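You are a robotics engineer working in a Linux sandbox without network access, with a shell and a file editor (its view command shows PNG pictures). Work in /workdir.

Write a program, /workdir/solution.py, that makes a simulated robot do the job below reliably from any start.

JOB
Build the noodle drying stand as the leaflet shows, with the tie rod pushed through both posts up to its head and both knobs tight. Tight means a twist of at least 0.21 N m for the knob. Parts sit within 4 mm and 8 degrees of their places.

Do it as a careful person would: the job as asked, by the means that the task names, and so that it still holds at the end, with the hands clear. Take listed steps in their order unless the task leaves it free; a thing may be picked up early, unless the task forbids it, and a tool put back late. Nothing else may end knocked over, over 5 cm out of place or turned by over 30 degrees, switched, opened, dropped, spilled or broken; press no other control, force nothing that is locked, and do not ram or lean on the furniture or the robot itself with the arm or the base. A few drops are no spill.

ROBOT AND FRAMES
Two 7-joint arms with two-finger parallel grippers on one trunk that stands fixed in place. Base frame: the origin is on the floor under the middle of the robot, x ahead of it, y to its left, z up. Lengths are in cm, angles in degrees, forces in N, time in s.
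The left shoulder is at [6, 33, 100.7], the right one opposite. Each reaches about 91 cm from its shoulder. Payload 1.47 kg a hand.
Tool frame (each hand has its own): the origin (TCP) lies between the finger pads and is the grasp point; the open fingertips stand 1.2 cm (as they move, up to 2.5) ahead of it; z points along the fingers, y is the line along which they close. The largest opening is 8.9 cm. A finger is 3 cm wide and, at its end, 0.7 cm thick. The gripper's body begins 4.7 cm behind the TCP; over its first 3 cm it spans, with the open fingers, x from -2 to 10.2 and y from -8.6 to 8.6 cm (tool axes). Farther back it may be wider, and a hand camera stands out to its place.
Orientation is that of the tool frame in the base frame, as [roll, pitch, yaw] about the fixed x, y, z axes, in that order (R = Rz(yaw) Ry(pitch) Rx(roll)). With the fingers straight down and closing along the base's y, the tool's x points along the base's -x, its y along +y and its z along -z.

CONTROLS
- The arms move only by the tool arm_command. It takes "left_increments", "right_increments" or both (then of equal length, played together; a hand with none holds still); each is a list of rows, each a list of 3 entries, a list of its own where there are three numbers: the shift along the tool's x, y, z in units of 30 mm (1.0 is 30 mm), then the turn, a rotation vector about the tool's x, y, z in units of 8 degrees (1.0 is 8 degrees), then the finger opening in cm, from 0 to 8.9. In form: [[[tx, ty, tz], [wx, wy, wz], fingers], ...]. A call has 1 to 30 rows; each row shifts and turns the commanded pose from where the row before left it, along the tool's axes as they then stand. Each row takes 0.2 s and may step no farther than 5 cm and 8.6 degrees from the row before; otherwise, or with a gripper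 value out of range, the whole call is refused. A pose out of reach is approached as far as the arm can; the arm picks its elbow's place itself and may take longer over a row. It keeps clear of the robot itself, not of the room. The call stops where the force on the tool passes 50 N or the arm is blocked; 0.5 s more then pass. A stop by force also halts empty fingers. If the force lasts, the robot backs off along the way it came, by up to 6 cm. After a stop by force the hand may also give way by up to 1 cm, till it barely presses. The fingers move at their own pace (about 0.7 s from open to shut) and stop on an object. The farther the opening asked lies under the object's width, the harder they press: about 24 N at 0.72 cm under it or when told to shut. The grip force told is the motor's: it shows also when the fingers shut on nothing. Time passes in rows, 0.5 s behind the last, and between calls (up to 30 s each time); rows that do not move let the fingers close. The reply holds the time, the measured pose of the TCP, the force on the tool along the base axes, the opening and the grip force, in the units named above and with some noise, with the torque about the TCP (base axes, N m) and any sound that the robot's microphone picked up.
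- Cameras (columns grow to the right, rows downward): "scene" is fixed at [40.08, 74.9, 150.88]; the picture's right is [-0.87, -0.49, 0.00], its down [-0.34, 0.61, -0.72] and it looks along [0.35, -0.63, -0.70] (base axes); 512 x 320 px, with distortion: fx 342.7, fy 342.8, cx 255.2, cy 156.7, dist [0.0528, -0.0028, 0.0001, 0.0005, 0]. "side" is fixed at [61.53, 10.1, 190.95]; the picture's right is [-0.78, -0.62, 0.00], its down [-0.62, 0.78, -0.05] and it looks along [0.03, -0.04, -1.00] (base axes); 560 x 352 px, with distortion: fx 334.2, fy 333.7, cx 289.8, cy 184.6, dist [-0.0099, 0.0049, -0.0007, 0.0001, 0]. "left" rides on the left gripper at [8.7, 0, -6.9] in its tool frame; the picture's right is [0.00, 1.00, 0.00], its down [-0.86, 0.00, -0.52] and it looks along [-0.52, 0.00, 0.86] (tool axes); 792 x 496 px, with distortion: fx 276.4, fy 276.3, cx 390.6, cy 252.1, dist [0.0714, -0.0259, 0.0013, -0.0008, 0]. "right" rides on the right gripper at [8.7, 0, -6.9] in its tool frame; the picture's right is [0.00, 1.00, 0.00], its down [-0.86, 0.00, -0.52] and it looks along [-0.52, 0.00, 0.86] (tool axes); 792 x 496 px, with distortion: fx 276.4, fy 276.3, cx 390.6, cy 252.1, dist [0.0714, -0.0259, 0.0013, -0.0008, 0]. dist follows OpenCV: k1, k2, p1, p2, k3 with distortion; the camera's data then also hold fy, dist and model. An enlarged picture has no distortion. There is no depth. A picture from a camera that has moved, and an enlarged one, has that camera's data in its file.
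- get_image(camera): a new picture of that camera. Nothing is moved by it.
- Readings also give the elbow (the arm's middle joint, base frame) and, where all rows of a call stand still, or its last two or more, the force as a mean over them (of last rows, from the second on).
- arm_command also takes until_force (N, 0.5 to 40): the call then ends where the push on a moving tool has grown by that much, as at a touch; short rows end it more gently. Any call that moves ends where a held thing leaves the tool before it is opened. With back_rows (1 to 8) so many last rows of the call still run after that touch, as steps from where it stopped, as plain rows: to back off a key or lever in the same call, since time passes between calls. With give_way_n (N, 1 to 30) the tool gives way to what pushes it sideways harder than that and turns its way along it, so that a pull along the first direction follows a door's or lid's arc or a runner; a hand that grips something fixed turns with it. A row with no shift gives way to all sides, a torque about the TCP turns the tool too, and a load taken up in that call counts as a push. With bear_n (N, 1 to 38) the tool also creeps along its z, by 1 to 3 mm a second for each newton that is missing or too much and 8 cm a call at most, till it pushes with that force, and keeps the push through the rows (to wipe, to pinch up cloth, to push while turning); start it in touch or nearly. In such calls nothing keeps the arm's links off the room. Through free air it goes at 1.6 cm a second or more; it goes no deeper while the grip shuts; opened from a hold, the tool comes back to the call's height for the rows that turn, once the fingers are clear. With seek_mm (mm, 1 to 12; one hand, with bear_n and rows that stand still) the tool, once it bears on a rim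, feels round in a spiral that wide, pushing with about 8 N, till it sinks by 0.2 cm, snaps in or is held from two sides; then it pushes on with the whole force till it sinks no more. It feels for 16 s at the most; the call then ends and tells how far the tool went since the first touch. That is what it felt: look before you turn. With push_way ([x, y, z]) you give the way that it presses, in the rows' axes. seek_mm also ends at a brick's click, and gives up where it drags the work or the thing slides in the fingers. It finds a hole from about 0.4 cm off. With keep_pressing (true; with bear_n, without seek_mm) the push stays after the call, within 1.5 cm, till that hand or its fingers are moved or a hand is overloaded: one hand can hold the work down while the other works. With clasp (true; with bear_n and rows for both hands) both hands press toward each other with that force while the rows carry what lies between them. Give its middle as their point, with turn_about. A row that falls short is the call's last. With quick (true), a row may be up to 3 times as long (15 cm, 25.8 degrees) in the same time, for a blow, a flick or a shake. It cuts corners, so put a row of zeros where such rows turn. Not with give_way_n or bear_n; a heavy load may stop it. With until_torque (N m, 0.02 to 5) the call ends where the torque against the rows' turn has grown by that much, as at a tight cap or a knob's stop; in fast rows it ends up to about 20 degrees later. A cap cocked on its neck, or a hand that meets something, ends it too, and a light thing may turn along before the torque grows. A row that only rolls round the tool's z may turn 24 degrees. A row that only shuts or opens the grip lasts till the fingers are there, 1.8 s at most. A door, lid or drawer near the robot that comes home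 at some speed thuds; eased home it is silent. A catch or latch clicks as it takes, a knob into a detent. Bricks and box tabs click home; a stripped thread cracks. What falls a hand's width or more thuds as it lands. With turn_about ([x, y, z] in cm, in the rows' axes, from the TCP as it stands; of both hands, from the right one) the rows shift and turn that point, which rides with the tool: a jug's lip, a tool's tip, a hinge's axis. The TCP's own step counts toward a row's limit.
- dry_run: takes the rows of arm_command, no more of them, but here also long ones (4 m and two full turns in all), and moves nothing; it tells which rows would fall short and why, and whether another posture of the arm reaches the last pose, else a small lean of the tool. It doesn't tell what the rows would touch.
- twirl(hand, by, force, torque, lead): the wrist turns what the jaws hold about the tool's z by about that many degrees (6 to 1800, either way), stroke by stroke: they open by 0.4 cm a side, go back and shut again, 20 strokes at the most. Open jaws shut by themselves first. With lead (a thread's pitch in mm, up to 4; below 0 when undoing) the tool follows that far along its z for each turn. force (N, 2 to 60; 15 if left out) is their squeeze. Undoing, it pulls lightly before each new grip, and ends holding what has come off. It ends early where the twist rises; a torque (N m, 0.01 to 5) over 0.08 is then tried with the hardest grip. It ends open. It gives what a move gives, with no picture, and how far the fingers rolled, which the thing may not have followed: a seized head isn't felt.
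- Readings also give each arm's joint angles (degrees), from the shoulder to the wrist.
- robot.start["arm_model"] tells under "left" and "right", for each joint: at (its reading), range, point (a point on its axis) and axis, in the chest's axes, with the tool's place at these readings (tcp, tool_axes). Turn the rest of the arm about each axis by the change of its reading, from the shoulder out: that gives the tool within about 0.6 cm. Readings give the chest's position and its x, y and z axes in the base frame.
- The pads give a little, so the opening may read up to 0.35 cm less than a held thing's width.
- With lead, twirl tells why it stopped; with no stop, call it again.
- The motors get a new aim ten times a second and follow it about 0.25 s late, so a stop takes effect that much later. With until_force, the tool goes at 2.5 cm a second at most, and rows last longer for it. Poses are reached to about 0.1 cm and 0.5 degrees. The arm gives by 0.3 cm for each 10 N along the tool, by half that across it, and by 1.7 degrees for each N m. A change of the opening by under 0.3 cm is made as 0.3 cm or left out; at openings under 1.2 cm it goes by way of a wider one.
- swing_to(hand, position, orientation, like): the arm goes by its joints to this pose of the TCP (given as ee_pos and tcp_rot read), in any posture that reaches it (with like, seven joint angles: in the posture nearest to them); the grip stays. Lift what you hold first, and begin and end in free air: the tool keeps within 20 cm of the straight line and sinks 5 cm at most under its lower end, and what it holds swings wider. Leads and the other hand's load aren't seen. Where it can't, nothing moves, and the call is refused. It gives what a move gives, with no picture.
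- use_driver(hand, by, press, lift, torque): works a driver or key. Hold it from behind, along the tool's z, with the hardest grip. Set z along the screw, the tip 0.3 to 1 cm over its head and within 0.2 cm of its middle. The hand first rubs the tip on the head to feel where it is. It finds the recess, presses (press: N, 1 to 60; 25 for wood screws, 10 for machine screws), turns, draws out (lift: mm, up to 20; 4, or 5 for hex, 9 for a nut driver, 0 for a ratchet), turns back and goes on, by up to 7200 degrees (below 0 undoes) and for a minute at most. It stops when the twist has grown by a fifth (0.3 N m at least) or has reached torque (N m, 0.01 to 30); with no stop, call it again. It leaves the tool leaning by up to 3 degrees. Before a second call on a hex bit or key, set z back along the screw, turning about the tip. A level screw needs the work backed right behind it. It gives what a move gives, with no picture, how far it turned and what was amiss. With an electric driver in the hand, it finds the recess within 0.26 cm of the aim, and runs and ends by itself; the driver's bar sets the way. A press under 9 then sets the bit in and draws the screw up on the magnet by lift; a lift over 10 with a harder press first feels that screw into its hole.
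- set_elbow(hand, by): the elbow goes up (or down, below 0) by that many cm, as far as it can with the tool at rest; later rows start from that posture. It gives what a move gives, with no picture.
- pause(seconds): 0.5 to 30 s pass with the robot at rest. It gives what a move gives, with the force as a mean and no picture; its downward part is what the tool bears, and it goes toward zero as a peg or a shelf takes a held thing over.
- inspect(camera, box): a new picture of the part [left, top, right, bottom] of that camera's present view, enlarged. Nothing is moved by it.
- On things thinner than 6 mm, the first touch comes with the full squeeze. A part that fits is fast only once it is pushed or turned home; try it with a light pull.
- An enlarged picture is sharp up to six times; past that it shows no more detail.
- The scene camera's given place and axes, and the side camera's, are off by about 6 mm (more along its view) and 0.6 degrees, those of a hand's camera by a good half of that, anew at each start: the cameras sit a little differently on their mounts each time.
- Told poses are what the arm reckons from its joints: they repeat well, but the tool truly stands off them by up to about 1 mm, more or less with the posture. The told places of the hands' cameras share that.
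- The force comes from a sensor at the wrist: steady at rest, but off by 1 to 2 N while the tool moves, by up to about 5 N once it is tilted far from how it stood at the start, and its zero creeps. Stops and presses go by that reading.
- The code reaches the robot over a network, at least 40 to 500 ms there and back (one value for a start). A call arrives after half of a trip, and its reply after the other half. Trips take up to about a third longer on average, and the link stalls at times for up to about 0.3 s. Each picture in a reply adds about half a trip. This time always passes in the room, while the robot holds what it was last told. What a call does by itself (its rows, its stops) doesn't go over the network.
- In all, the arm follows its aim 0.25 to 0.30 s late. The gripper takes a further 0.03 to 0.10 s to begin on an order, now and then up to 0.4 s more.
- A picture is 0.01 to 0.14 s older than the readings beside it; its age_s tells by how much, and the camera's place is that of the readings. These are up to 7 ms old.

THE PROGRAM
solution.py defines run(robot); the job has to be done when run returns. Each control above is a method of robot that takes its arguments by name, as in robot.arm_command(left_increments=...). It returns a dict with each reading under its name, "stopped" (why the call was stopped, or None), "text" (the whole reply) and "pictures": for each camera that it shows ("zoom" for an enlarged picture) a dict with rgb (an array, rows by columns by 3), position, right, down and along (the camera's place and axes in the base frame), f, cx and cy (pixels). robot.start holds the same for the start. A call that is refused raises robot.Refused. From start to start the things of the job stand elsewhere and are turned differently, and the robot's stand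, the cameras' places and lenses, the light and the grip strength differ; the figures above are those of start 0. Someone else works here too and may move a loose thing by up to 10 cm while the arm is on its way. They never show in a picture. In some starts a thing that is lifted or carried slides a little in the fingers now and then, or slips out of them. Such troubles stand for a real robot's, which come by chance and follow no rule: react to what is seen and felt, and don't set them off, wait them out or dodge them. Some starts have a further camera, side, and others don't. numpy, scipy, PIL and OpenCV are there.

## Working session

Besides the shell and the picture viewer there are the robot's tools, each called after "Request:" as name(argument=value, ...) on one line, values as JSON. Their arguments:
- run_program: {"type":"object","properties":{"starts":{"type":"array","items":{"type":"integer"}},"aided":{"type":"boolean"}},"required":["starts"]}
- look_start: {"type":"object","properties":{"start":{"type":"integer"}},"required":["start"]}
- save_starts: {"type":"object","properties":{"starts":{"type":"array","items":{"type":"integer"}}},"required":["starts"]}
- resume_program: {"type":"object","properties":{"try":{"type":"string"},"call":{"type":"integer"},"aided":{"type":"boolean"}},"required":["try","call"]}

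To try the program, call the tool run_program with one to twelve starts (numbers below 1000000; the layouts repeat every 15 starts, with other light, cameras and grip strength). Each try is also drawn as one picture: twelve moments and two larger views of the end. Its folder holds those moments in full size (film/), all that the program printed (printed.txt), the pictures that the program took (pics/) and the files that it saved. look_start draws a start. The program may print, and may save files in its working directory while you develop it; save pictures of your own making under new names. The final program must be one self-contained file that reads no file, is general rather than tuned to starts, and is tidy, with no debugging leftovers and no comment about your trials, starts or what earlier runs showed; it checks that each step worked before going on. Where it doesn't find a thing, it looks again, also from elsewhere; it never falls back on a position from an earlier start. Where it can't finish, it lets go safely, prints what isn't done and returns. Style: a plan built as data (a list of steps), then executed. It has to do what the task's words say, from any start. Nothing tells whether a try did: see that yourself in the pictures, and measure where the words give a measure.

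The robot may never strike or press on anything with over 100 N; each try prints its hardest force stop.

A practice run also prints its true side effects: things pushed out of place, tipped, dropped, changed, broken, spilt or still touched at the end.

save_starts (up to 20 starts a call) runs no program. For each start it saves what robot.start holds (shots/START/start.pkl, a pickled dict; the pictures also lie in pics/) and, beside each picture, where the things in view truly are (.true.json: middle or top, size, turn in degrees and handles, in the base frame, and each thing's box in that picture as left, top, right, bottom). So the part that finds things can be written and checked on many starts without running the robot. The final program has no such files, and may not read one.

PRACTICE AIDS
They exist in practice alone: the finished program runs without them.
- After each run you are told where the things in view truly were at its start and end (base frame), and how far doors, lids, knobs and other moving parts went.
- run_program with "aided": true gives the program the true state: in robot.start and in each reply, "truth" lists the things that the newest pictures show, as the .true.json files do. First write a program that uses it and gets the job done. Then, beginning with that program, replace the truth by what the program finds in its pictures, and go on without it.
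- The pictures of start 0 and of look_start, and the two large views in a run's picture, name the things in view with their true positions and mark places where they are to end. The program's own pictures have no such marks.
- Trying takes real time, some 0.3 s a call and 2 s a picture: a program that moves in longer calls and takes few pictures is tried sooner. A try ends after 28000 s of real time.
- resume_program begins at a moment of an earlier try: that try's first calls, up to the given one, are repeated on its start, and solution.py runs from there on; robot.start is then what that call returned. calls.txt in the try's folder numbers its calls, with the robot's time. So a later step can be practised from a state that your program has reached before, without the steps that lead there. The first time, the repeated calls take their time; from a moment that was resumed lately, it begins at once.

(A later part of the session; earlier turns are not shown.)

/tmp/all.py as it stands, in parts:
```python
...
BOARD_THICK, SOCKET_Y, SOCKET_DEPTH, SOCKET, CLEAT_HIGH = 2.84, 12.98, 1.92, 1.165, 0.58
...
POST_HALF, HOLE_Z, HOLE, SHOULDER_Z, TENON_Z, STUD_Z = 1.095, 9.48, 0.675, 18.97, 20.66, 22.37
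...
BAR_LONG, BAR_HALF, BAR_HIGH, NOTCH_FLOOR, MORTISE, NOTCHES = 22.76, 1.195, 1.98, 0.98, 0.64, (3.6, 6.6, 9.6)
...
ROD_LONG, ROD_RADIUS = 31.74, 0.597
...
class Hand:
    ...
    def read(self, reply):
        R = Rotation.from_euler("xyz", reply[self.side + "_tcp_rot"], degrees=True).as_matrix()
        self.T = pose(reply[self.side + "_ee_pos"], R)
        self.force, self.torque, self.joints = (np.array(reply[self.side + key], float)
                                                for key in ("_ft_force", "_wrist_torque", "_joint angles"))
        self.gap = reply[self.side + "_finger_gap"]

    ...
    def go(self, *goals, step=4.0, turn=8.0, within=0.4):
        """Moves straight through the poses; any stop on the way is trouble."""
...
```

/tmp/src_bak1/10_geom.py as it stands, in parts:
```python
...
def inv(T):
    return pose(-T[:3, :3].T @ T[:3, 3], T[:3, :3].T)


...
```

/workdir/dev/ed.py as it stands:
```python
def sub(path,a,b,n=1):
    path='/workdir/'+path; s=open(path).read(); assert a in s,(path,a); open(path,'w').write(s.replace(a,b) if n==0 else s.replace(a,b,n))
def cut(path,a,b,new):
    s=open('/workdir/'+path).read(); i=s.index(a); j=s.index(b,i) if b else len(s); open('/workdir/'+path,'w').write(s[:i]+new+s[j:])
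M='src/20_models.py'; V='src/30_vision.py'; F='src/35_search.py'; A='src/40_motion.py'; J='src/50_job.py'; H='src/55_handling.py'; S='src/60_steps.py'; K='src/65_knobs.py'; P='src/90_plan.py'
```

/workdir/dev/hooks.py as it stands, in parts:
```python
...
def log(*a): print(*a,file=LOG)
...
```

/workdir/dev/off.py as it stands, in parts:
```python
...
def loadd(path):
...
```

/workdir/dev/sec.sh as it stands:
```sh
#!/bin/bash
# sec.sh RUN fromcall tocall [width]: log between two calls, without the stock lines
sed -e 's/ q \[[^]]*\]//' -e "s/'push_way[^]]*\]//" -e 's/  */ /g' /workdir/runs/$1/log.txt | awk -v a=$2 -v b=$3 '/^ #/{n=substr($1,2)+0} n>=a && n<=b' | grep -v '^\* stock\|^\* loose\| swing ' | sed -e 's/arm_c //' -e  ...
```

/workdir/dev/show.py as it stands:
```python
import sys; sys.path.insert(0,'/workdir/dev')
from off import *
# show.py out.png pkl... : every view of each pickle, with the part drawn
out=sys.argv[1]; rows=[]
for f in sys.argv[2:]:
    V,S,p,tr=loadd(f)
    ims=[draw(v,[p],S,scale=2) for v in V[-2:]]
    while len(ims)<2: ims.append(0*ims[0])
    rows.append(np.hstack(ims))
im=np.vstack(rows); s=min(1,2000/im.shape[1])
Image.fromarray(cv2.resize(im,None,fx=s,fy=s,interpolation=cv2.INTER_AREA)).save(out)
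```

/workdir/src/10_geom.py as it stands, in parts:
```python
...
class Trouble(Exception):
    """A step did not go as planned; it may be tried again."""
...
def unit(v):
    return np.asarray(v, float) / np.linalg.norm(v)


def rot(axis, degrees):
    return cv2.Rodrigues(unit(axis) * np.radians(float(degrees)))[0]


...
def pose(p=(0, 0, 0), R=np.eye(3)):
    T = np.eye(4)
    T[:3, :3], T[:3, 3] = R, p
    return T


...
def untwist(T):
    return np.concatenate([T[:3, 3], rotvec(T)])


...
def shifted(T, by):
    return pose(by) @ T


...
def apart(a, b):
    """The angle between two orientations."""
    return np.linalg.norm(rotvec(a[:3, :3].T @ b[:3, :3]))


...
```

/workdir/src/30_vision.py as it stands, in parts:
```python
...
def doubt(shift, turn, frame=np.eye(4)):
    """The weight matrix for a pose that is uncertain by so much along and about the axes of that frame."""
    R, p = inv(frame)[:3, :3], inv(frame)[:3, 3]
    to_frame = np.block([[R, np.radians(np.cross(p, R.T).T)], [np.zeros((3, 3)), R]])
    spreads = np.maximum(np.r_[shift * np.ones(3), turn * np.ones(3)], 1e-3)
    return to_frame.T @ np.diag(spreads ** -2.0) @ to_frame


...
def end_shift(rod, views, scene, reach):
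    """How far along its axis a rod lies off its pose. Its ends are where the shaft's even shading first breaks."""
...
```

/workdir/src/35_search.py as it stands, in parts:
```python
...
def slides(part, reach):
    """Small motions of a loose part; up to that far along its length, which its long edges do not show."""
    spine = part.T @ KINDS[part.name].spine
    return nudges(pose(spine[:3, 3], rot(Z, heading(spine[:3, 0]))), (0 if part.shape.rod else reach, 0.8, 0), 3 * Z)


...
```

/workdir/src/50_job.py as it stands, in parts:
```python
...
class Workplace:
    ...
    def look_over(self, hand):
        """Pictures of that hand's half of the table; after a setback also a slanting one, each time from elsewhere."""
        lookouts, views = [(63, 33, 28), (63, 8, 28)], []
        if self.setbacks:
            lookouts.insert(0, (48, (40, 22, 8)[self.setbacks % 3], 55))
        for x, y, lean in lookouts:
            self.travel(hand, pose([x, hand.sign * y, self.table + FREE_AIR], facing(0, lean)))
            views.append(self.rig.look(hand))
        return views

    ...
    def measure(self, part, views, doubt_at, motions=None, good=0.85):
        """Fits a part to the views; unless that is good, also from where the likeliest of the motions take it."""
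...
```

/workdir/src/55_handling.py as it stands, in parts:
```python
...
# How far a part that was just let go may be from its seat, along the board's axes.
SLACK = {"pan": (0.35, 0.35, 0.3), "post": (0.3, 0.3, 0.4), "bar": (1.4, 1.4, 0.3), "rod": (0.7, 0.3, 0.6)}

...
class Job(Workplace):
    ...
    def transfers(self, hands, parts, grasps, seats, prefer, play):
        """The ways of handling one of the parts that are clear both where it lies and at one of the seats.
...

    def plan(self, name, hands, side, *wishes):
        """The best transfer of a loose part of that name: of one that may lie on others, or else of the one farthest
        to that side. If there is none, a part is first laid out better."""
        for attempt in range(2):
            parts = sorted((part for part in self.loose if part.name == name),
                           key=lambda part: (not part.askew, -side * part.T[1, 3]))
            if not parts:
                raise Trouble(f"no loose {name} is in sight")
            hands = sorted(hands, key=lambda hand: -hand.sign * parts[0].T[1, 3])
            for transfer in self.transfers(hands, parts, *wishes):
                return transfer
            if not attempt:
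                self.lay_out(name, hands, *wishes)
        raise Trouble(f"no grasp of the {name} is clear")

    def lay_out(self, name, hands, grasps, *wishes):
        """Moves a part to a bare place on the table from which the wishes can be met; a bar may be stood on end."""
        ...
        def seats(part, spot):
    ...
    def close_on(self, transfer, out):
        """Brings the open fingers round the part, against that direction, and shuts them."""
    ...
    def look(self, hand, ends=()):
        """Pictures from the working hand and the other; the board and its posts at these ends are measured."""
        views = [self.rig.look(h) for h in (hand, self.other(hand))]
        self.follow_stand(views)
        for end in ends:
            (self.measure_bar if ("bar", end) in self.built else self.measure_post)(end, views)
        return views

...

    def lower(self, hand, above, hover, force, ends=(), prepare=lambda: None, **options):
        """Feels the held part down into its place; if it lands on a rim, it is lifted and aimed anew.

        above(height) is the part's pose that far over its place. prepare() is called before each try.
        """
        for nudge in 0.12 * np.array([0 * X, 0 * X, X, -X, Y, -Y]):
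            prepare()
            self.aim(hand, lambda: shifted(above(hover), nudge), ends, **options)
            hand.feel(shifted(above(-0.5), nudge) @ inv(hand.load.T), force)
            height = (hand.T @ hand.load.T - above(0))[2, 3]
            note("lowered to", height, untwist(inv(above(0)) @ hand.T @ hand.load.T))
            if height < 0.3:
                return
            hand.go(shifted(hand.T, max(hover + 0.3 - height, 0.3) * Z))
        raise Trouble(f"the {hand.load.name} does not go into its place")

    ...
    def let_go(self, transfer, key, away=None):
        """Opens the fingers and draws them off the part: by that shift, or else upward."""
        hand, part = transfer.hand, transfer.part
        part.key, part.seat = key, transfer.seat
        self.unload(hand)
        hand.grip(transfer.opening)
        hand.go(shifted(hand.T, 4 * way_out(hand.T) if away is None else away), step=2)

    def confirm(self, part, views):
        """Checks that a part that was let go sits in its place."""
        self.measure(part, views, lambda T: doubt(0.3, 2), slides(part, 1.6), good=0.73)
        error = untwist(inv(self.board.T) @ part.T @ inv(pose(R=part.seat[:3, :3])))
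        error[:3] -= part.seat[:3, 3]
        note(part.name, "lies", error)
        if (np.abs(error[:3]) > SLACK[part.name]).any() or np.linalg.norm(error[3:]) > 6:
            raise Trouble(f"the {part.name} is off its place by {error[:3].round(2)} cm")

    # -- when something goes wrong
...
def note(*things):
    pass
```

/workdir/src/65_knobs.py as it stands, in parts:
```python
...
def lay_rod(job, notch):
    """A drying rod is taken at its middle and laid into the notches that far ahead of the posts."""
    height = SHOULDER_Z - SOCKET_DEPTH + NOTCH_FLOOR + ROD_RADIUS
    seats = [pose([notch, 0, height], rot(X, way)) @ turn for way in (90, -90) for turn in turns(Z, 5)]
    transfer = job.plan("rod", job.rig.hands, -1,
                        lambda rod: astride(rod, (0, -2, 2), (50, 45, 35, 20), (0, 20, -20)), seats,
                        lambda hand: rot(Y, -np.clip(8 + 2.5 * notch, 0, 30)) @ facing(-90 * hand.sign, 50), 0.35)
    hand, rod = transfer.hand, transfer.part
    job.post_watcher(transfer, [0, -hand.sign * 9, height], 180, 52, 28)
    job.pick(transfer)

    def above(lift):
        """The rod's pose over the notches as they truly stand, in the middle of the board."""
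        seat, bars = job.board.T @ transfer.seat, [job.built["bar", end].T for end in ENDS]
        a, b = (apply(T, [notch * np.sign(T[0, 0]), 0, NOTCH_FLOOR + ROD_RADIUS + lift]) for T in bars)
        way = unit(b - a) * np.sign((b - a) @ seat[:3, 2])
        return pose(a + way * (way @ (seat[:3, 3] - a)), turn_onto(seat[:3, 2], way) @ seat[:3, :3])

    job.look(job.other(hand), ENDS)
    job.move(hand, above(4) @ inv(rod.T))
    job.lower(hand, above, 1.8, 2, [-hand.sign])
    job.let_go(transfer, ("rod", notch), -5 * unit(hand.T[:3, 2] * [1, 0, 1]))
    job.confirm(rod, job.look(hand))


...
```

```bash
cd /workdir && cat > dev/rodstat.py <<'EOF'
import sys,re,glob,numpy as np
for r in sys.argv[1:]:
    L=open(r+'/log.txt').read().split('\n'); out=[]; cur=None
    for i,l in enumerate(L):
        if l.startswith('====='): cur=l.split()[4] if 'drying rod' in l else None; last=None; lowered=None
        if not cur: continue
        if l.startswith('* measure rod') and 'est-true' in l: prev=last; last=np.array(re.search(r'est-true \[(.*?)\]',l).group(1).split(),float)
        if l.startswith('* lowered'): lowered=(float(l.split()[3]),last)
        if l.startswith('* rod lies') and lowered:
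            e=np.array(re.search(r'\[(.*?)\]',l).group(1).split(),float)
            out.append(f"{cur}: hand {lowered[1][1]:+.2f},{lowered[1][2]:+.2f} h{lowered[0]:+.2f} lies {e[1]:+.2f}({last[1]:+.2f})"); lowered=None
    print(r[-12:]); print('  '+'\n  '.join(' | '.join(out[i:i+3]) for i in range(0,len(out),3)))
EOF
python3 dev/rodstat.py runs/038_start*; python3 dev/show.py /tmp/a.png runs/038_start126/dbg_656_rod.pkl runs/038_start126/dbg_726_rod.pkl runs/038_start125/dbg_582_rod.pkl
```

```text
038_start115
  -3.6: hand +0.02,+0.00 h+0.05 lies -0.00(+0.02) | +9.6: hand +0.19,+0.12 h+0.04 lies -0.31(+0.13) | +9.6: hand +0.02,-0.08 h-0.09 lies +0.00(+0.03)
  -6.6: hand +0.01,+0.06 h+0.07 lies -0.02(-0.07) | +6.6: hand -0.12,-0.10 h-0.02 lies +0.14(+0.01) | -9.6: hand -0.15,-0.10 h-0.15 lies +0.06(-0.04)
  +3.6: hand +0.03,+0.15 h+0.17 lies -0.02(+0.05)
038_start116
  -3.6: hand +0.02,+0.03 h+0.07 lies -0.06(-0.01) | +9.6: hand -0.03,+0.00 h+0.05 lies -0.09(-0.11) | -6.6: hand +0.02,+0.26 h+0.28 lies +0.06(+0.21)
  +6.6: hand -0.10,-0.17 h-0.20 lies +0.22(-0.06) | -9.6: hand -0.03,-0.05 h-0.13 lies -0.15(+0.03) | +3.6: hand +0.17,+0.05 h+0.16 lies -0.13(+0.01)
038_start117
  -3.6: hand +0.07,+0.01 h+0.04 lies +0.04(+0.02) | +9.6: hand +0.11,+0.07 h+0.01 lies -0.24(-0.07) | -6.6: hand -0.02,+0.12 h+0.06 lies +0.04(+0.02)
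  +6.6: hand +0.26,+0.06 h+0.09 lies -0.17(+0.01) | -9.6: hand -0.09,-0.12 h-0.19 lies -0.00(-0.10) | +3.6: hand +0.03,+0.15 h+0.12 lies -0.15(+0.00)
038_start118
  -3.6: hand -0.05,+0.05 h+0.09 lies -0.02(-0.02) | +9.6: hand +0.01,+0.07 h+0.06 lies -0.05(-0.06) | -6.6: hand -0.07,+0.25 h+0.24 lies +0.02(-0.07)
  +6.6: hand -0.16,-0.09 h-0.04 lies +0.53(+0.27) | -9.6: hand -0.01,-0.04 h-0.03 lies -0.02(-0.07) | +3.6: hand -0.02,+0.16 h+0.12 lies -0.05(-0.09)
038_start119
  -3.6: hand -0.01,+0.08 h+0.14 lies -0.09(-0.01) | +9.6: hand +0.11,+0.08 h-0.05 lies -0.16(+0.08) | -6.6: hand -0.00,+0.02 h-0.01 lies +0.16(+0.09)
  +6.6: hand +0.35,-0.31 h+0.11 lies -0.38(+0.01) | +6.6: hand -0.16,-0.15 h-0.11 lies +0.23(+0.02) | -9.6: hand -0.01,-0.16 h-0.13 lies -0.04(-0.05)
  +3.6: hand +0.08,+0.26 h+0.29 lies -0.25(-0.02)
038_start125
  -3.6: hand -0.06,+0.02 h+0.02 lies +0.06(-0.11) | +9.6: hand -0.03,-0.06 h-0.00 lies -0.13(-0.13) | -6.6: hand -0.03,+0.09 h+0.19 lies +0.12(-0.01)
  +6.6: hand -0.31,-0.34 h-0.23 lies +0.27(+0.03) | -9.6: hand +0.01,+0.03 h+0.03 lies -0.16(-0.10) | +3.6: hand +0.04,+0.12 h+0.20 lies -0.13(-0.13)
  -3.6: hand +0.10,+0.19 h+1.19 lies -0.26(-0.16) | -3.6: hand +0.07,+0.12 h+1.25 lies -0.17(-0.06)
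038_start126
  -3.6: hand +0.14,+0.01 h+0.12 lies -0.09(-0.01) | +9.6: hand +0.10,-0.07 h-0.04 lies -0.10(+0.09) | -6.6: hand +0.15,+0.07 h+0.22 lies +0.03(+0.19)
  +6.6: hand -0.16,-0.26 h-0.05 lies +0.24(+0.16) | -9.6: hand +0.02,-0.03 h+0.08 lies -0.07(-0.06) | +3.6: hand +0.23,+0.08 h+0.12 lies -0.25(+0.04)
  +3.6: hand +0.41,+0.06 h+0.28 lies -0.44(-0.08) | +3.6: hand +0.40,+0.23 h+0.37 lies -0.08(+0.09) | +3.6: hand +0.45,+0.16 h+0.40 lies -0.04(+0.10)
  +3.6: hand +0.27,+0.17 h+0.41 lies -0.08(+0.08)
038_start128
  -3.6: hand -0.08,+0.07 h-0.02 lies +0.02(-0.02) | +9.6: hand +0.01,+0.02 h-0.04 lies -0.05(-0.03) | -6.6: hand -0.06,+0.09 h+0.03 lies +0.07(-0.03)
  +6.6: hand -0.09,-0.21 h-0.24 lies +0.22(+0.00) | -9.6: hand -0.16,-0.13 h-0.24 lies +0.07(-0.12) | +3.6: hand +0.02,+0.14 h+0.10 lies -0.04(+0.00)
```

View /tmp/a.png

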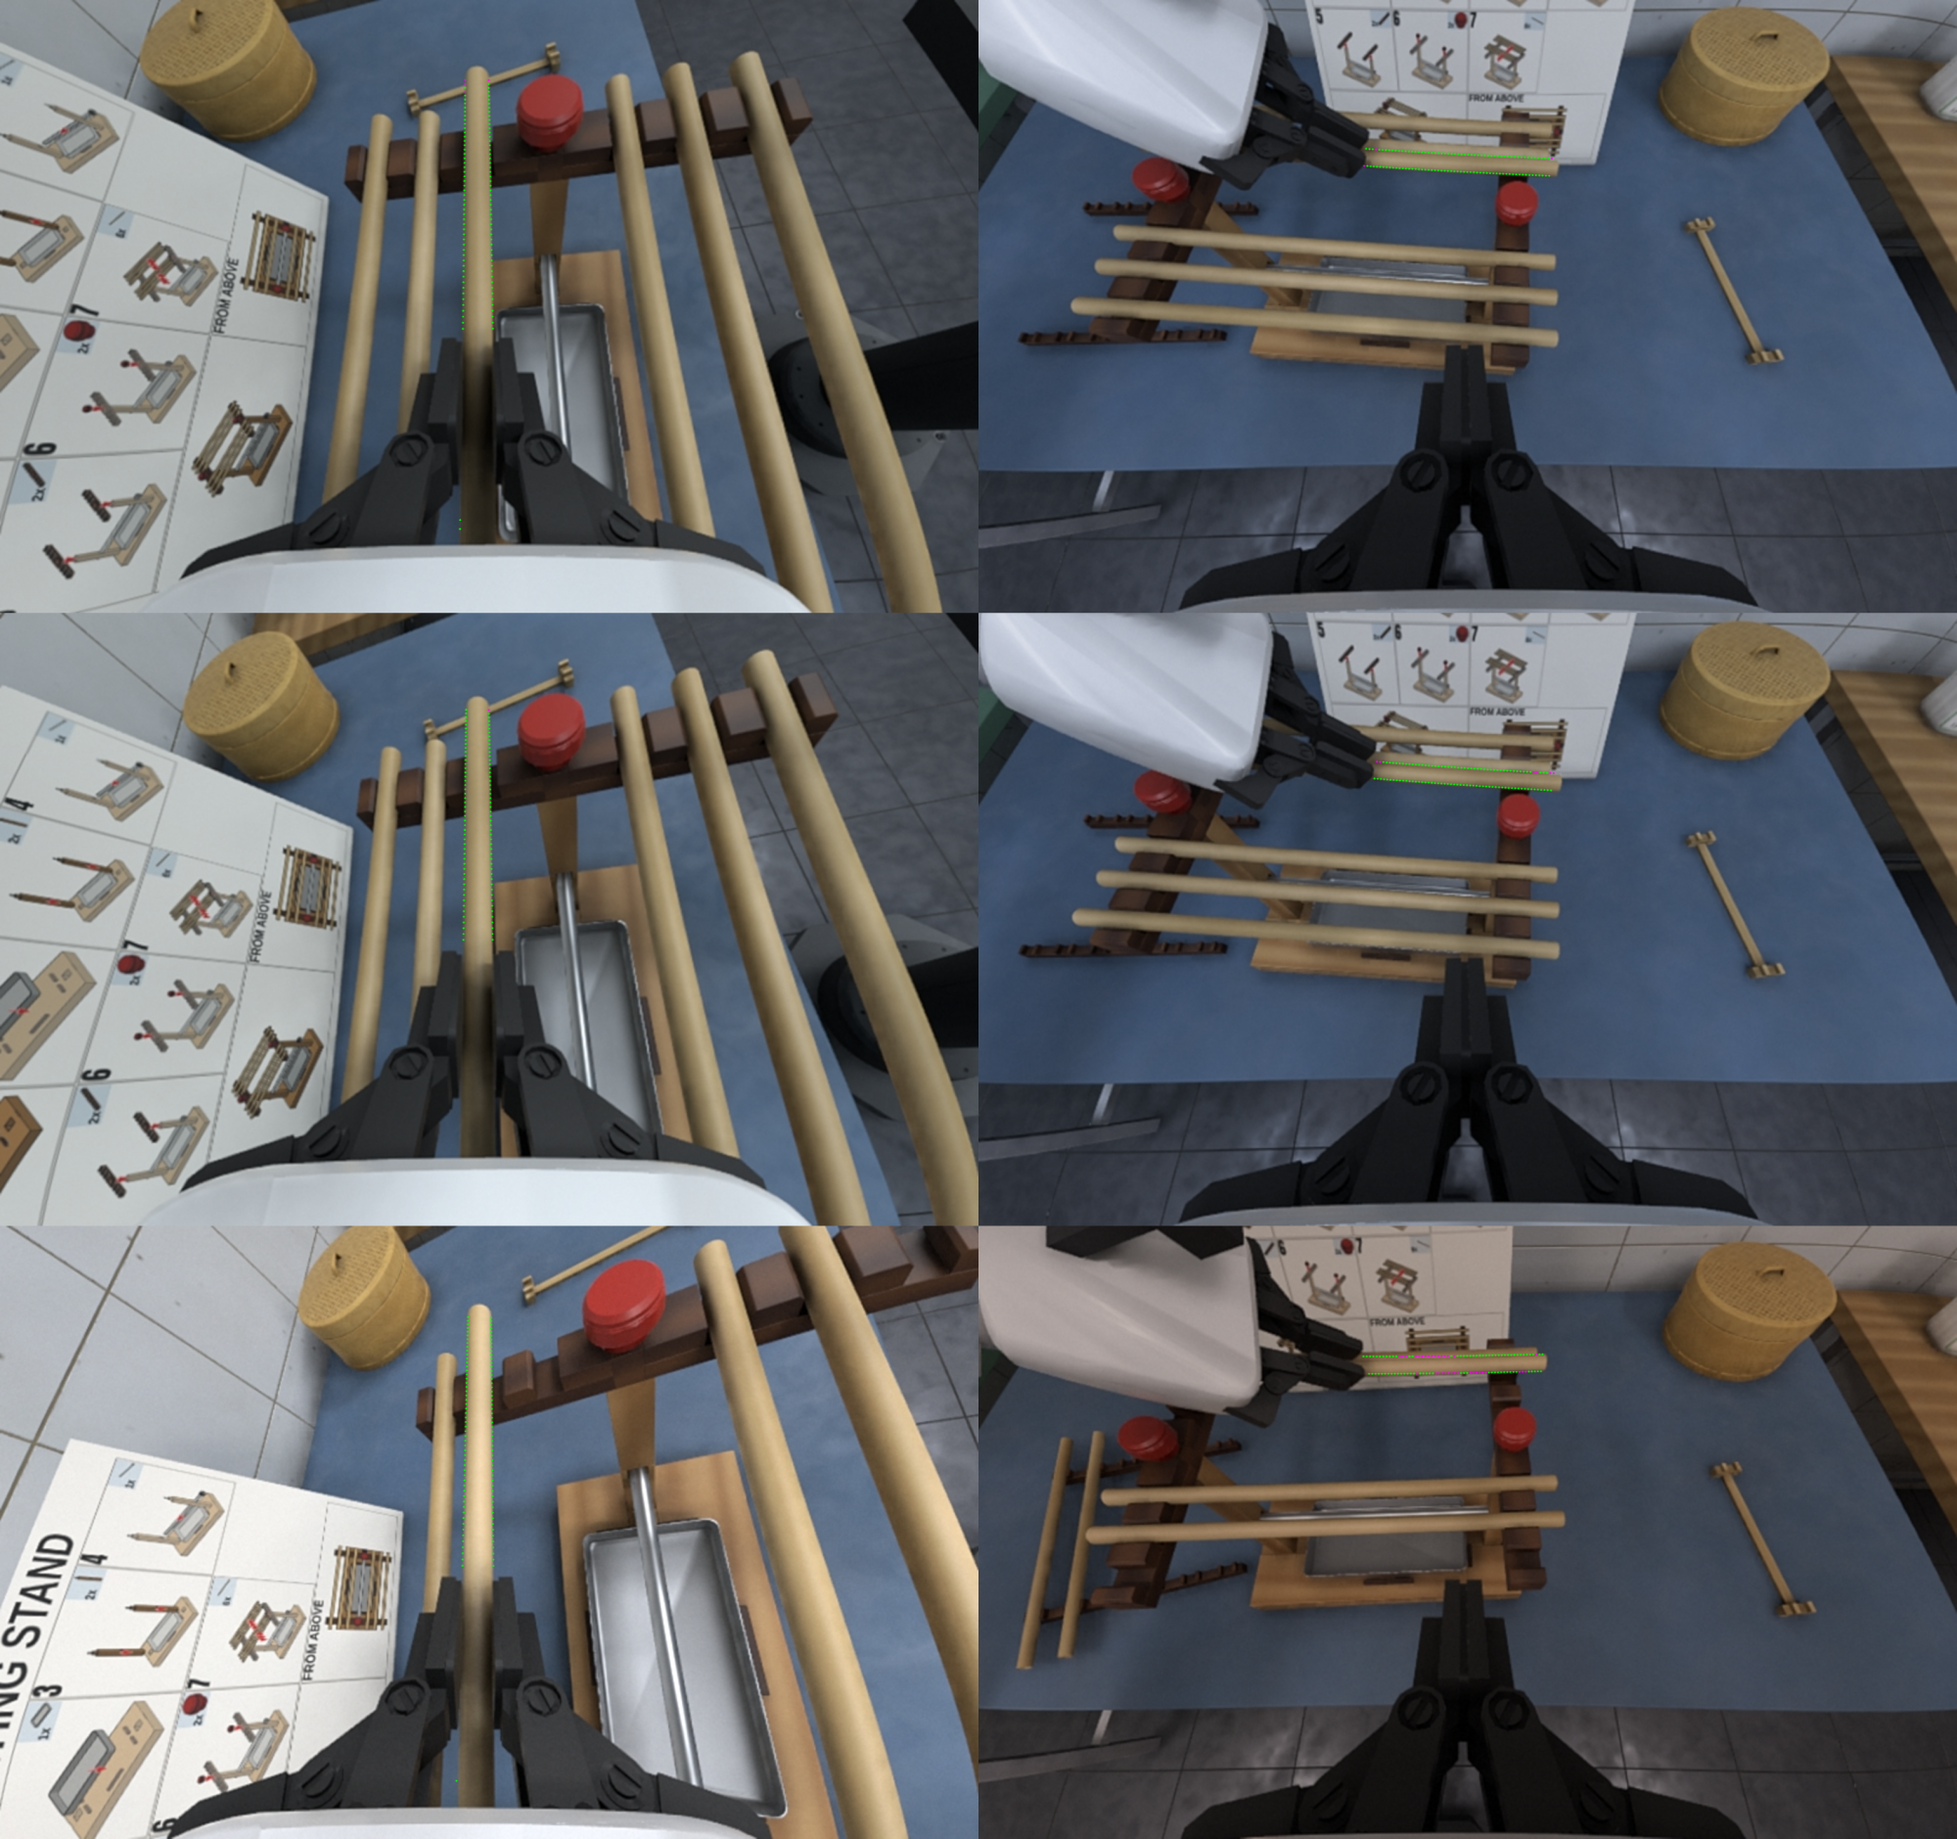

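```bash
cd /workdir && cat > dev/b_rody.py <<'EOF'
import sys,re,glob; sys.path.insert(0,'/workdir/dev')
from off import *
H=SHOULDER_Z - SOCKET_DEPTH + NOTCH_FLOOR + ROD_RADIUS
rows=[]
for r in sys.argv[1:]:
    L=open(r+'/log.txt').read().split('\n'); cur=None; call=0
    for l in L:
        if l.startswith('====='): cur=float(l.split()[4]) if 'drying rod' in l else None; lowered=False
        if l.startswith('  #'): call=int(l.split()[0][1:])
        if l.startswith('!!!!!'): cur=None
        if cur is None: continue
        if l.startswith('* lowered'): lowered=True
        if l.startswith('* rod lies') and lowered:
            lowered=False
            V,S,p,tr=loadd(f'{r}/dbg_{call+2:03d}_rod.pkl'); B=S[0].T
            tb=[t for t in tr if t['name']=='base board'][0]; t=min((t for t in tr if t['name']=='drying rod'),key=lambda t:np.linalg.norm(np.array(t['centre'])-p.T[:3,3]))
            ty=(np.array(t['centre'])-tb['centre'])@B[:3,1]
            y0=(inv(B)@p.T)[1,3]; out=[ty,y0-ty]
            for views in (V,V[:1],V[1:]):
                p.T=B@pose([cur,y0,H],rot(X,-90)); out.append(y0+end_shift(p,views,S,1.0)-ty)
            rows.append([cur]+out); print(r[-3:],call,np.round(rows[-1],2))
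rows=np.array(rows); print('mean',rows[:,2:].mean(0).round(3),'sd',rows[:,2:].std(0).round(3),'max',np.abs(rows[:,2:]).max(0).round(2))
EOF
python3 dev/b_rody.py runs/038_start* 2>&1 | tail -60
```

```text
115 608 [-3.6   0.03 -0.04 -0.04  0.04 -0.08]
115 630 [ 9.6  -0.34  0.03 -0.05  0.03 -0.13]
115 671 [ 9.6  -0.04  0.04  0.   -0.04  0.08]
115 696 [-6.6   0.08 -0.1  -0.1   0.06 -0.18]
115 724 [ 6.6   0.21 -0.07 -0.11 -0.03 -0.19]
115 746 [-9.6   0.13 -0.07 -0.03  0.05 -0.11]
115 768 [ 3.6  -0.04  0.01  0.01  0.05 -0.11]
116 544 [-3.6   0.02 -0.08 -0.12 -0.08 -0.16]
116 566 [ 9.6   0.06 -0.15 -0.07 -0.03 -0.15]
116 609 [-6.6  -0.12  0.18 -0.06 -0.02 -0.1 ]
116 631 [ 6.6   0.32 -0.1  -0.14 -0.1  -0.22]
116 653 [-9.6  -0.09 -0.06 -0.02  0.02 -0.1 ]
116 675 [ 3.6  -0.11 -0.02 -0.02  0.02 -0.14]
117 530 [-3.6  -0.01  0.05  0.05  0.17  0.05]
117 552 [ 9.6  -0.19 -0.05  0.03  0.07 -0.09]
117 574 [-6.6  -0.01  0.04  0.    0.08 -0.08]
117 596 [ 6.6  -0.19  0.03  0.07  0.11 -0.09]
117 618 [-9.6   0.06 -0.07 -0.03 -0.03 -0.07]
117 640 [ 3.6  -0.2   0.05  0.09  0.13  0.01]
118 517 [-3.6  -0.08  0.06  0.06  0.14 -0.02]
118 539 [ 9.6  -0.07  0.02  0.1   0.18  0.02]
118 561 [-6.6  -0.06  0.07  0.03  0.07  0.03]
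118 589 [6.6  0.15 0.38 0.02 0.1  0.02]
118 630 [-9.6  -0.03  0.01  0.09  0.13  0.05]
118 652 [ 3.6  -0.03 -0.02  0.02  0.1  -0.02]
119 586 [-3.6  -0.01 -0.08 -0.12 -0.04 -0.16]
119 608 [ 9.6  -0.17  0.01  0.05  0.05 -0.07]
119 630 [-6.6   0.13  0.03 -0.13  0.03 -0.17]
119 658 [ 6.6  -0.33 -0.05 -0.01  0.03 -0.17]
119 699 [ 6.6   0.27 -0.04 -0.08  0.04 -0.24]
119 721 [-9.6   0.06 -0.11 -0.11 -0.07 -0.15]
119 743 [ 3.6  -0.2  -0.05 -0.09 -0.05 -0.17]
125 520 [-3.6   0.05  0.01  0.01  0.01  0.01]
125 542 [ 9.6  -0.1  -0.02  0.06  0.1  -0.06]
125 564 [-6.6  -0.02  0.15  0.03  0.07 -0.01]
125 592 [ 6.6   0.12  0.15  0.03  0.11 -0.01]
125 614 [-9.6  -0.2   0.04  0.16  0.16  0.08]
125 636 [ 3.6  -0.15  0.02  0.02  0.02 -0.02]
126 544 [-3.6   0.01 -0.09 -0.13  0.07 -0.21]
126 566 [ 9.6  -0.05 -0.05 -0.17 -0.05 -0.21]
126 588 [-6.6  -0.09  0.13 -0.03  0.09 -0.11]
126 616 [ 6.6   0.22  0.02 -0.1  -0.06 -0.22]
126 638 [-9.6   0.05 -0.12 -0.16 -0.04 -0.24]
126 660 [ 3.6  -0.22 -0.03 -0.11  0.01 -0.19]
126 736 [ 3.6  -0.33 -0.1  -0.14 -0.02 -0.18]
128 549 [-3.6   0.04 -0.02 -0.02  0.02 -0.06]
128 571 [ 9.6  -0.01 -0.04 -0.   -0.   -0.  ]
128 593 [-6.6   0.08 -0.01  0.07  0.07 -0.01]
128 618 [ 6.6   0.23 -0.01 -0.01  0.07 -0.13]
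128 640 [-9.6   0.2  -0.13 -0.09 -0.05 -0.13]
128 662 [ 3.6  -0.04  0.    0.12  0.12  0.  ]
mean [-0.005 -0.023  0.038 -0.09 ] sd [0.09  0.079 0.068 0.088] max [0.38 0.17 0.18 0.24]
```

```bash
cd /workdir && python3 - <<'EOF'
import sys; sys.path.insert(0,'dev')
from ed import *
sub(H,'''"rod": (0.7, 0.3, 0.6)}''','''"rod": (0.7, 0.33, 0.6)}''')
sub(H,'''        """The best transfer of a loose part of that name: of one that may lie on others, or else of the one farthest
        to that side. If there is none, a part is first laid out better."""
        for attempt in range(2):
            parts = sorted((part for part in self.loose if part.name == name),
                           key=lambda part: (not part.askew, -side * part.T[1, 3]))
''','''        """The best transfer of a loose part of that name. If there is none, a part is first laid out better."""
        def rank(part):
            """First those that may lie on others or in the way, then the one farthest to that side."""
            distance = np.linalg.norm((self.board.T @ seats[0] - part.T)[:3, 3])
            return (0, distance) if part.askew else (1, -side * part.T[1, 3])

        for attempt in range(2):
            parts = sorted((part for part in self.loose if part.name == name), key=rank)
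''')
sub(H,"def plan(self, name, hands, side, *wishes):","def plan(self, name, hands, side, grasps, seats, *wishes):")
sub(H,"for transfer in self.transfers(hands, parts, *wishes):","for transfer in self.transfers(hands, parts, grasps, seats, *wishes):")
sub(H,"self.lay_out(name, hands, *wishes)","self.lay_out(name, hands, grasps, seats, *wishes)")
sub(H,"def lower(self, hand, above, hover, force, ends=(), prepare=lambda: None, **options):","def lower(self, hand, above, hover, force, ends=(), prepare=lambda: None, within=0.3, **options):")
sub(H,"            if height < 0.3:\n","            if height < within:\n")
sub(H,'''    def confirm(self, part, views):
        """Checks that a part that was let go sits in its place."""
        self.measure(part, views, lambda T: doubt(0.3, 2), slides(part, 1.6), good=0.73)
        error = untwist(inv(self.board.T) @ part.T @ inv(pose(R=part.seat[:3, :3])))
        error[:3] -= part.seat[:3, 3]
        note(part.name, "lies", error)
        if (np.abs(error[:3]) > SLACK[part.name]).any() or np.linalg.norm(error[3:]) > 6:
            raise Trouble(f"the {part.name} is off its place by {error[:3].round(2)} cm")
''','''    def confirm(self, part, views, slack=None):
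        """Checks that a part that was let go sits in its place; returns its offset along the board's axes."""
        self.measure(part, views, lambda T: doubt(0.3, 2), slides(part, 1.6), good=0.73)
        found, slack = inv(self.board.T) @ part.T, slack or SLACK[part.name]
        offset = (found - part.seat)[:3, 3]
        if part.name == "rod" and (np.abs(offset) < slack)[::2].all():
            part.T = self.board.T @ shifted(part.seat, offset[1] * Y)      # its notches give its line best
            shift = end_shift(part, views, self.scene, 1.0)
            part.T, offset[1] = part.T @ pose(shift * Z), offset[1] + shift * part.seat[1, 2]
        note(part.name, "lies", offset, apart(found, part.seat))
        if (np.abs(offset) > slack).any() or apart(found, part.seat) > 6:
            raise Trouble(f"the {part.name} is off its place by {offset.round(2)} cm")
        return offset
''')
sub(K,'''    job.lower(hand, above, 1.8, 2, [-hand.sign])
    job.let_go(transfer, ("rod", notch), -5 * unit(hand.T[:3, 2] * [1, 0, 1]))
    job.confirm(rod, job.look(hand))
''','''    job.lower(hand, above, 1.8, 2, [-hand.sign], within=0.6)
    out = -unit(hand.T[:3, 2] * [1, 0, 1])
    for _ in range(4):
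        tool = hand.T
        job.let_go(transfer, ("rod", notch), 5 * out)
        offset = job.confirm(rod, job.look(hand), (0.7, 1.5, 0.6))[1]
        if abs(offset) < 0.15:
            return
        transfer.grasp = inv(rod.T) @ tool
        job.close_on(transfer, out)
        hand.go(shifted(hand.T, -offset * job.board.T[:3, 1]), within=0.1)
    raise Trouble("the rod does not stay in the middle")
''')
sub(K,'''"""A drying rod is taken at its middle and laid into the notches that far ahead of the posts."""''','''"""A drying rod is laid into the notches that far ahead of the posts, and slid along till it is centred."""''')
sub(J,'''"""Pictures of that hand's half of the table; after a setback also a slanting one, each time from elsewhere."""''','''"""Pictures of that hand's half of the table; later on also a slanting one, from elsewhere at each setback."""''')
sub(J,'''        if self.setbacks:
            lookouts.insert(0, (48, (40, 22, 8)[self.setbacks % 3], 55))''','''        if self.setbacks or self.built:
            lookouts.insert(0, (48, (22, 8, 40)[self.setbacks % 3], 55))''')
EOF
grep -n "def apart" -A4 src/10_geom.py; dev/sec.sh 038_start115 52 105 220 | head -80
```

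```text
79:def apart(a, b):
80-    """The angle between two orientations."""
81-    return np.linalg.norm(rotvec(a[:3, :3].T @ b[:3, :3]))
82-
83-
 #53 124s l [69.24 25.28 82.17] f [0.2 0.3 1.] tq [0.1 0.03 0.01] gap 1.48 7 
 #55 130s r [69.33 -29.18 85.05] f [0.1 0.1 -0.2] tq [-0.03 0.01 0.01] gap 3.25 6 
* post 0.89 225 [0. -0.04 0.02 0.09 -0. 0.] | est-true [-0.08 0.01 0.08] post yaw -91.0 tilt 90
 #57 134s r [69.52 -21.25 80.97] f [0.2 -0.3 0.1] tq [0.05 0.04 -0.01] gap 3.25 3 
* post 0.91 426 [-0. -0. -0. -0.02 -0. 0.] | est-true [-0.08 0.01 0.09] post yaw -91.0 tilt 90
 #59 136s r [69.52 -21.17 79.43] f [0.3 0. -0.1] tq [0.01 0.05 0.] gap 3.25 1 
 #60 138s r [69.63 -21.18 77.9] f [0.2 0. 1.] tq [-0.05 0.03 -0.01] gap 3.25 5 {'until_force': 5} ["stopped in row 5 (right hand): F
!!!!! trouble at call 60 the fingers met something on their way to the post | close_on:1299 < pick:1290 < stand_post:1492 < carry_out:1932
 #61 142s r [69.69 -21.18 83.88] f [0.2 0. -0.2] tq [-0.01 0.03 -0.01] gap 3.25 13 {'until_force': 8} 
 #62 144s r [63.81 -22.3 108.18] f [0.3 0. 0.2] tq [-0.02 0.03 -0.01] gap 3.25 7 
 #64 148s l [69.16 25.21 108.08] f [0.5 0.6 -0.3] tq [-0.04 0.02 -0.02] gap 1.48 7 
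* board 0.94 621 [-0.01 0.02 0.04 0. -0. 0.04]
* views board | est-true [-0.07 0.07 0.17] base board yaw -91.0 tilt 0
* found post 0.93291646 0.88 False [64.9 -24.75 75.17 -0. 0. 0.01]
===== left post from call 79 t 175
* board 0.93 616 [-0. 0.01 -0.03 0. -0. -0.02]
* views board | est-true [-0.07 0.08 0.14] base board yaw -91.0 tilt 0
 #95 216s r [59.4 -28.87 84.97] f [1. -1.4 -3.2] tq [0.09 -0.39 0.19] gap 2.52 6 
* post 0.90 221 [-0.02 -0.11 -0.09 0.01 0. 0.] | est-true [-0.19 -0.01 0.08] post yaw -91.0 tilt 90
 #97 218s r [59.44 -21.01 80.96] f [1.3 -1.4 -2.8] tq [0.09 -0.3 0.18] gap 2.52 3 
* post 0.92 405 [0.05 0.03 0.08 0.01 0. 0.] | est-true [-0.11 0.01 0.03] post yaw -91.0 tilt 90
 #99 221s r [59.45 -21.01 79.46] f [1. -1.4 -3.1] tq [0.1 -0.36 0.18] gap 2.52 1 
 #100 223s r [59.52 -21.03 77.49] f [1. -1.1 -2.2] tq [0.07 -0.35 0.17] gap 2.52 6 {'until_force': 5} ["stopped in row 6 (right hand): F
!!!!! trouble at call 100 the fingers met something on their way to the post | close_on:1299 < pick:1290 < set_down:1261 < lay_out:1257 < plan:1224 < stand_post:1488
 #101 227s r [56.44 -20.87 82.7] f [1.1 -1.7 -3.] tq [0.12 -0.34 0.21] gap 2.52 13 {'until_force': 8} 
 #102 229s r [56.41 -20.79 108.08] f [0.9 -1.5 -3.] tq [0.11 -0.36 0.19] gap 2.52 7 
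```

```bash
cd /workdir && grep -n "#60 \|#100 " runs/038_start115/log.txt | cut -c1-500; dev/sec.sh 038_start115 60 150 200 | grep -v "^ #.* [lr] \[[0-9. -]*\] f \[[0-9. -]*\] tq \[[0-9. -]*\] gap [0-9.]* [0-9]* *$" | tail -50;  python3 dev/show.py /tmp/a.png runs/038_start115/dbg_058_post.pkl runs/038_start115/dbg_098_post.pkl
```

```text
77:  #60 138s arm_c r [ 69.63 -21.18  77.9 ] f [0.2 0.  1. ] tq [-0.05  0.03 -0.01] gap 3.25 q [10 47  1 80 -1 53 13] 5 {'until_force': 5} ["stopped in row 5 (right hand): the force on the tool changed by as much as was asked; the commanded pose now lies on the row's line, as far along as the tool got"]
140:  #100 223s arm_c r [ 59.52 -21.03  77.49] f [ 1.  -1.1 -2.2] tq [ 0.07 -0.35  0.17] gap 2.52 q [ 97  80 -68 129 166  28 -83] 6 {'until_force': 5} ["stopped in row 6 (right hand): the force on the tool changed by as much as was asked; the commanded pose now lies on the row's line, as far along as the tool got"]
 #60 138s r [69.63 -21.18 77.9] f [0.2 0. 1.] tq [-0.05 0.03 -0.01] gap 3.25 5 {'until_force': 5} ["stopped in row 5 (right hand): F
!!!!! trouble at call 60 the fingers met something on their way to the post | close_on:1299 < pick:1290 < stand_post:1492 < carry_out:1932
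 #61 142s r [69.69 -21.18 83.88] f [0.2 0. -0.2] tq [-0.01 0.03 -0.01] gap 3.25 13 {'until_force': 8} 
* board 0.94 621 [-0.01 0.02 0.04 0. -0. 0.04]
* views board | est-true [-0.07 0.07 0.17] base board yaw -91.0 tilt 0
* found post 0.93291646 0.88 False [64.9 -24.75 75.17 -0. 0. 0.01]
===== left post from call 79 t 175
* board 0.93 616 [-0. 0.01 -0.03 0. -0. -0.02]
* views board | est-true [-0.07 0.08 0.14] base board yaw -91.0 tilt 0
* post 0.90 221 [-0.02 -0.11 -0.09 0.01 0. 0.] | est-true [-0.19 -0.01 0.08] post yaw -91.0 tilt 90
* post 0.92 405 [0.05 0.03 0.08 0.01 0. 0.] | est-true [-0.11 0.01 0.03] post yaw -91.0 tilt 90
 #100 223s r [59.52 -21.03 77.49] f [1. -1.1 -2.2] tq [0.07 -0.35 0.17] gap 2.52 6 {'until_force': 5} ["stopped in row 6 (right hand): F
!!!!! trouble at call 100 the fingers met something on their way to the post | close_on:1299 < pick:1290 < set_down:1261 < lay_out:1257 < plan:1224 < stand_post:1488
 #101 227s r [56.44 -20.87 82.7] f [1.1 -1.7 -3.] tq [0.12 -0.34 0.21] gap 2.52 13 {'until_force': 8} 
* board 0.92 615 [0.03 0. 0.03 0. -0. 0.]
* views board | est-true [-0.05 0.08 0.17] base board yaw -91.0 tilt 0
===== left post from call 117 t 259
* board 0.92 616 [0.01 -0. 0.02 -0. -0. 0.02]
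* views board | est-true [-0.03 0.08 0.19] base board yaw -91.0 tilt 0
* post 0.89 216 [-0.03 -0.11 -0.05 -0.02 0. 0.] | est-true [-0.08 -0.05 0.11] post yaw -90.0 tilt 90
* post 0.89 393 [0.05 0.04 0.02 0.04 0. 0.] | est-true [-0.05 -0.02 0.06] post yaw -90.0 tilt 90
 #138 312s r [59.91 -24.87 77.31] f [1.2 -1. -2.] tq [0.1 -0.11 0.13] gap 2.52 6 {'until_force': 5} 
 #142 323s r [60.91 -56.13 77.3] f [1. -0.8 -2.5] tq [0.09 -0.17 0.09] gap 2.2 16 {'until_force': 2} ["stopped in row 16 (right hand): F
* post 0.92 229 [0.15 0.1 0.04 0.3 -0.67 0.59] | est-true [-0.02 0.01 0.04] post yaw -90.0 tilt 90
```

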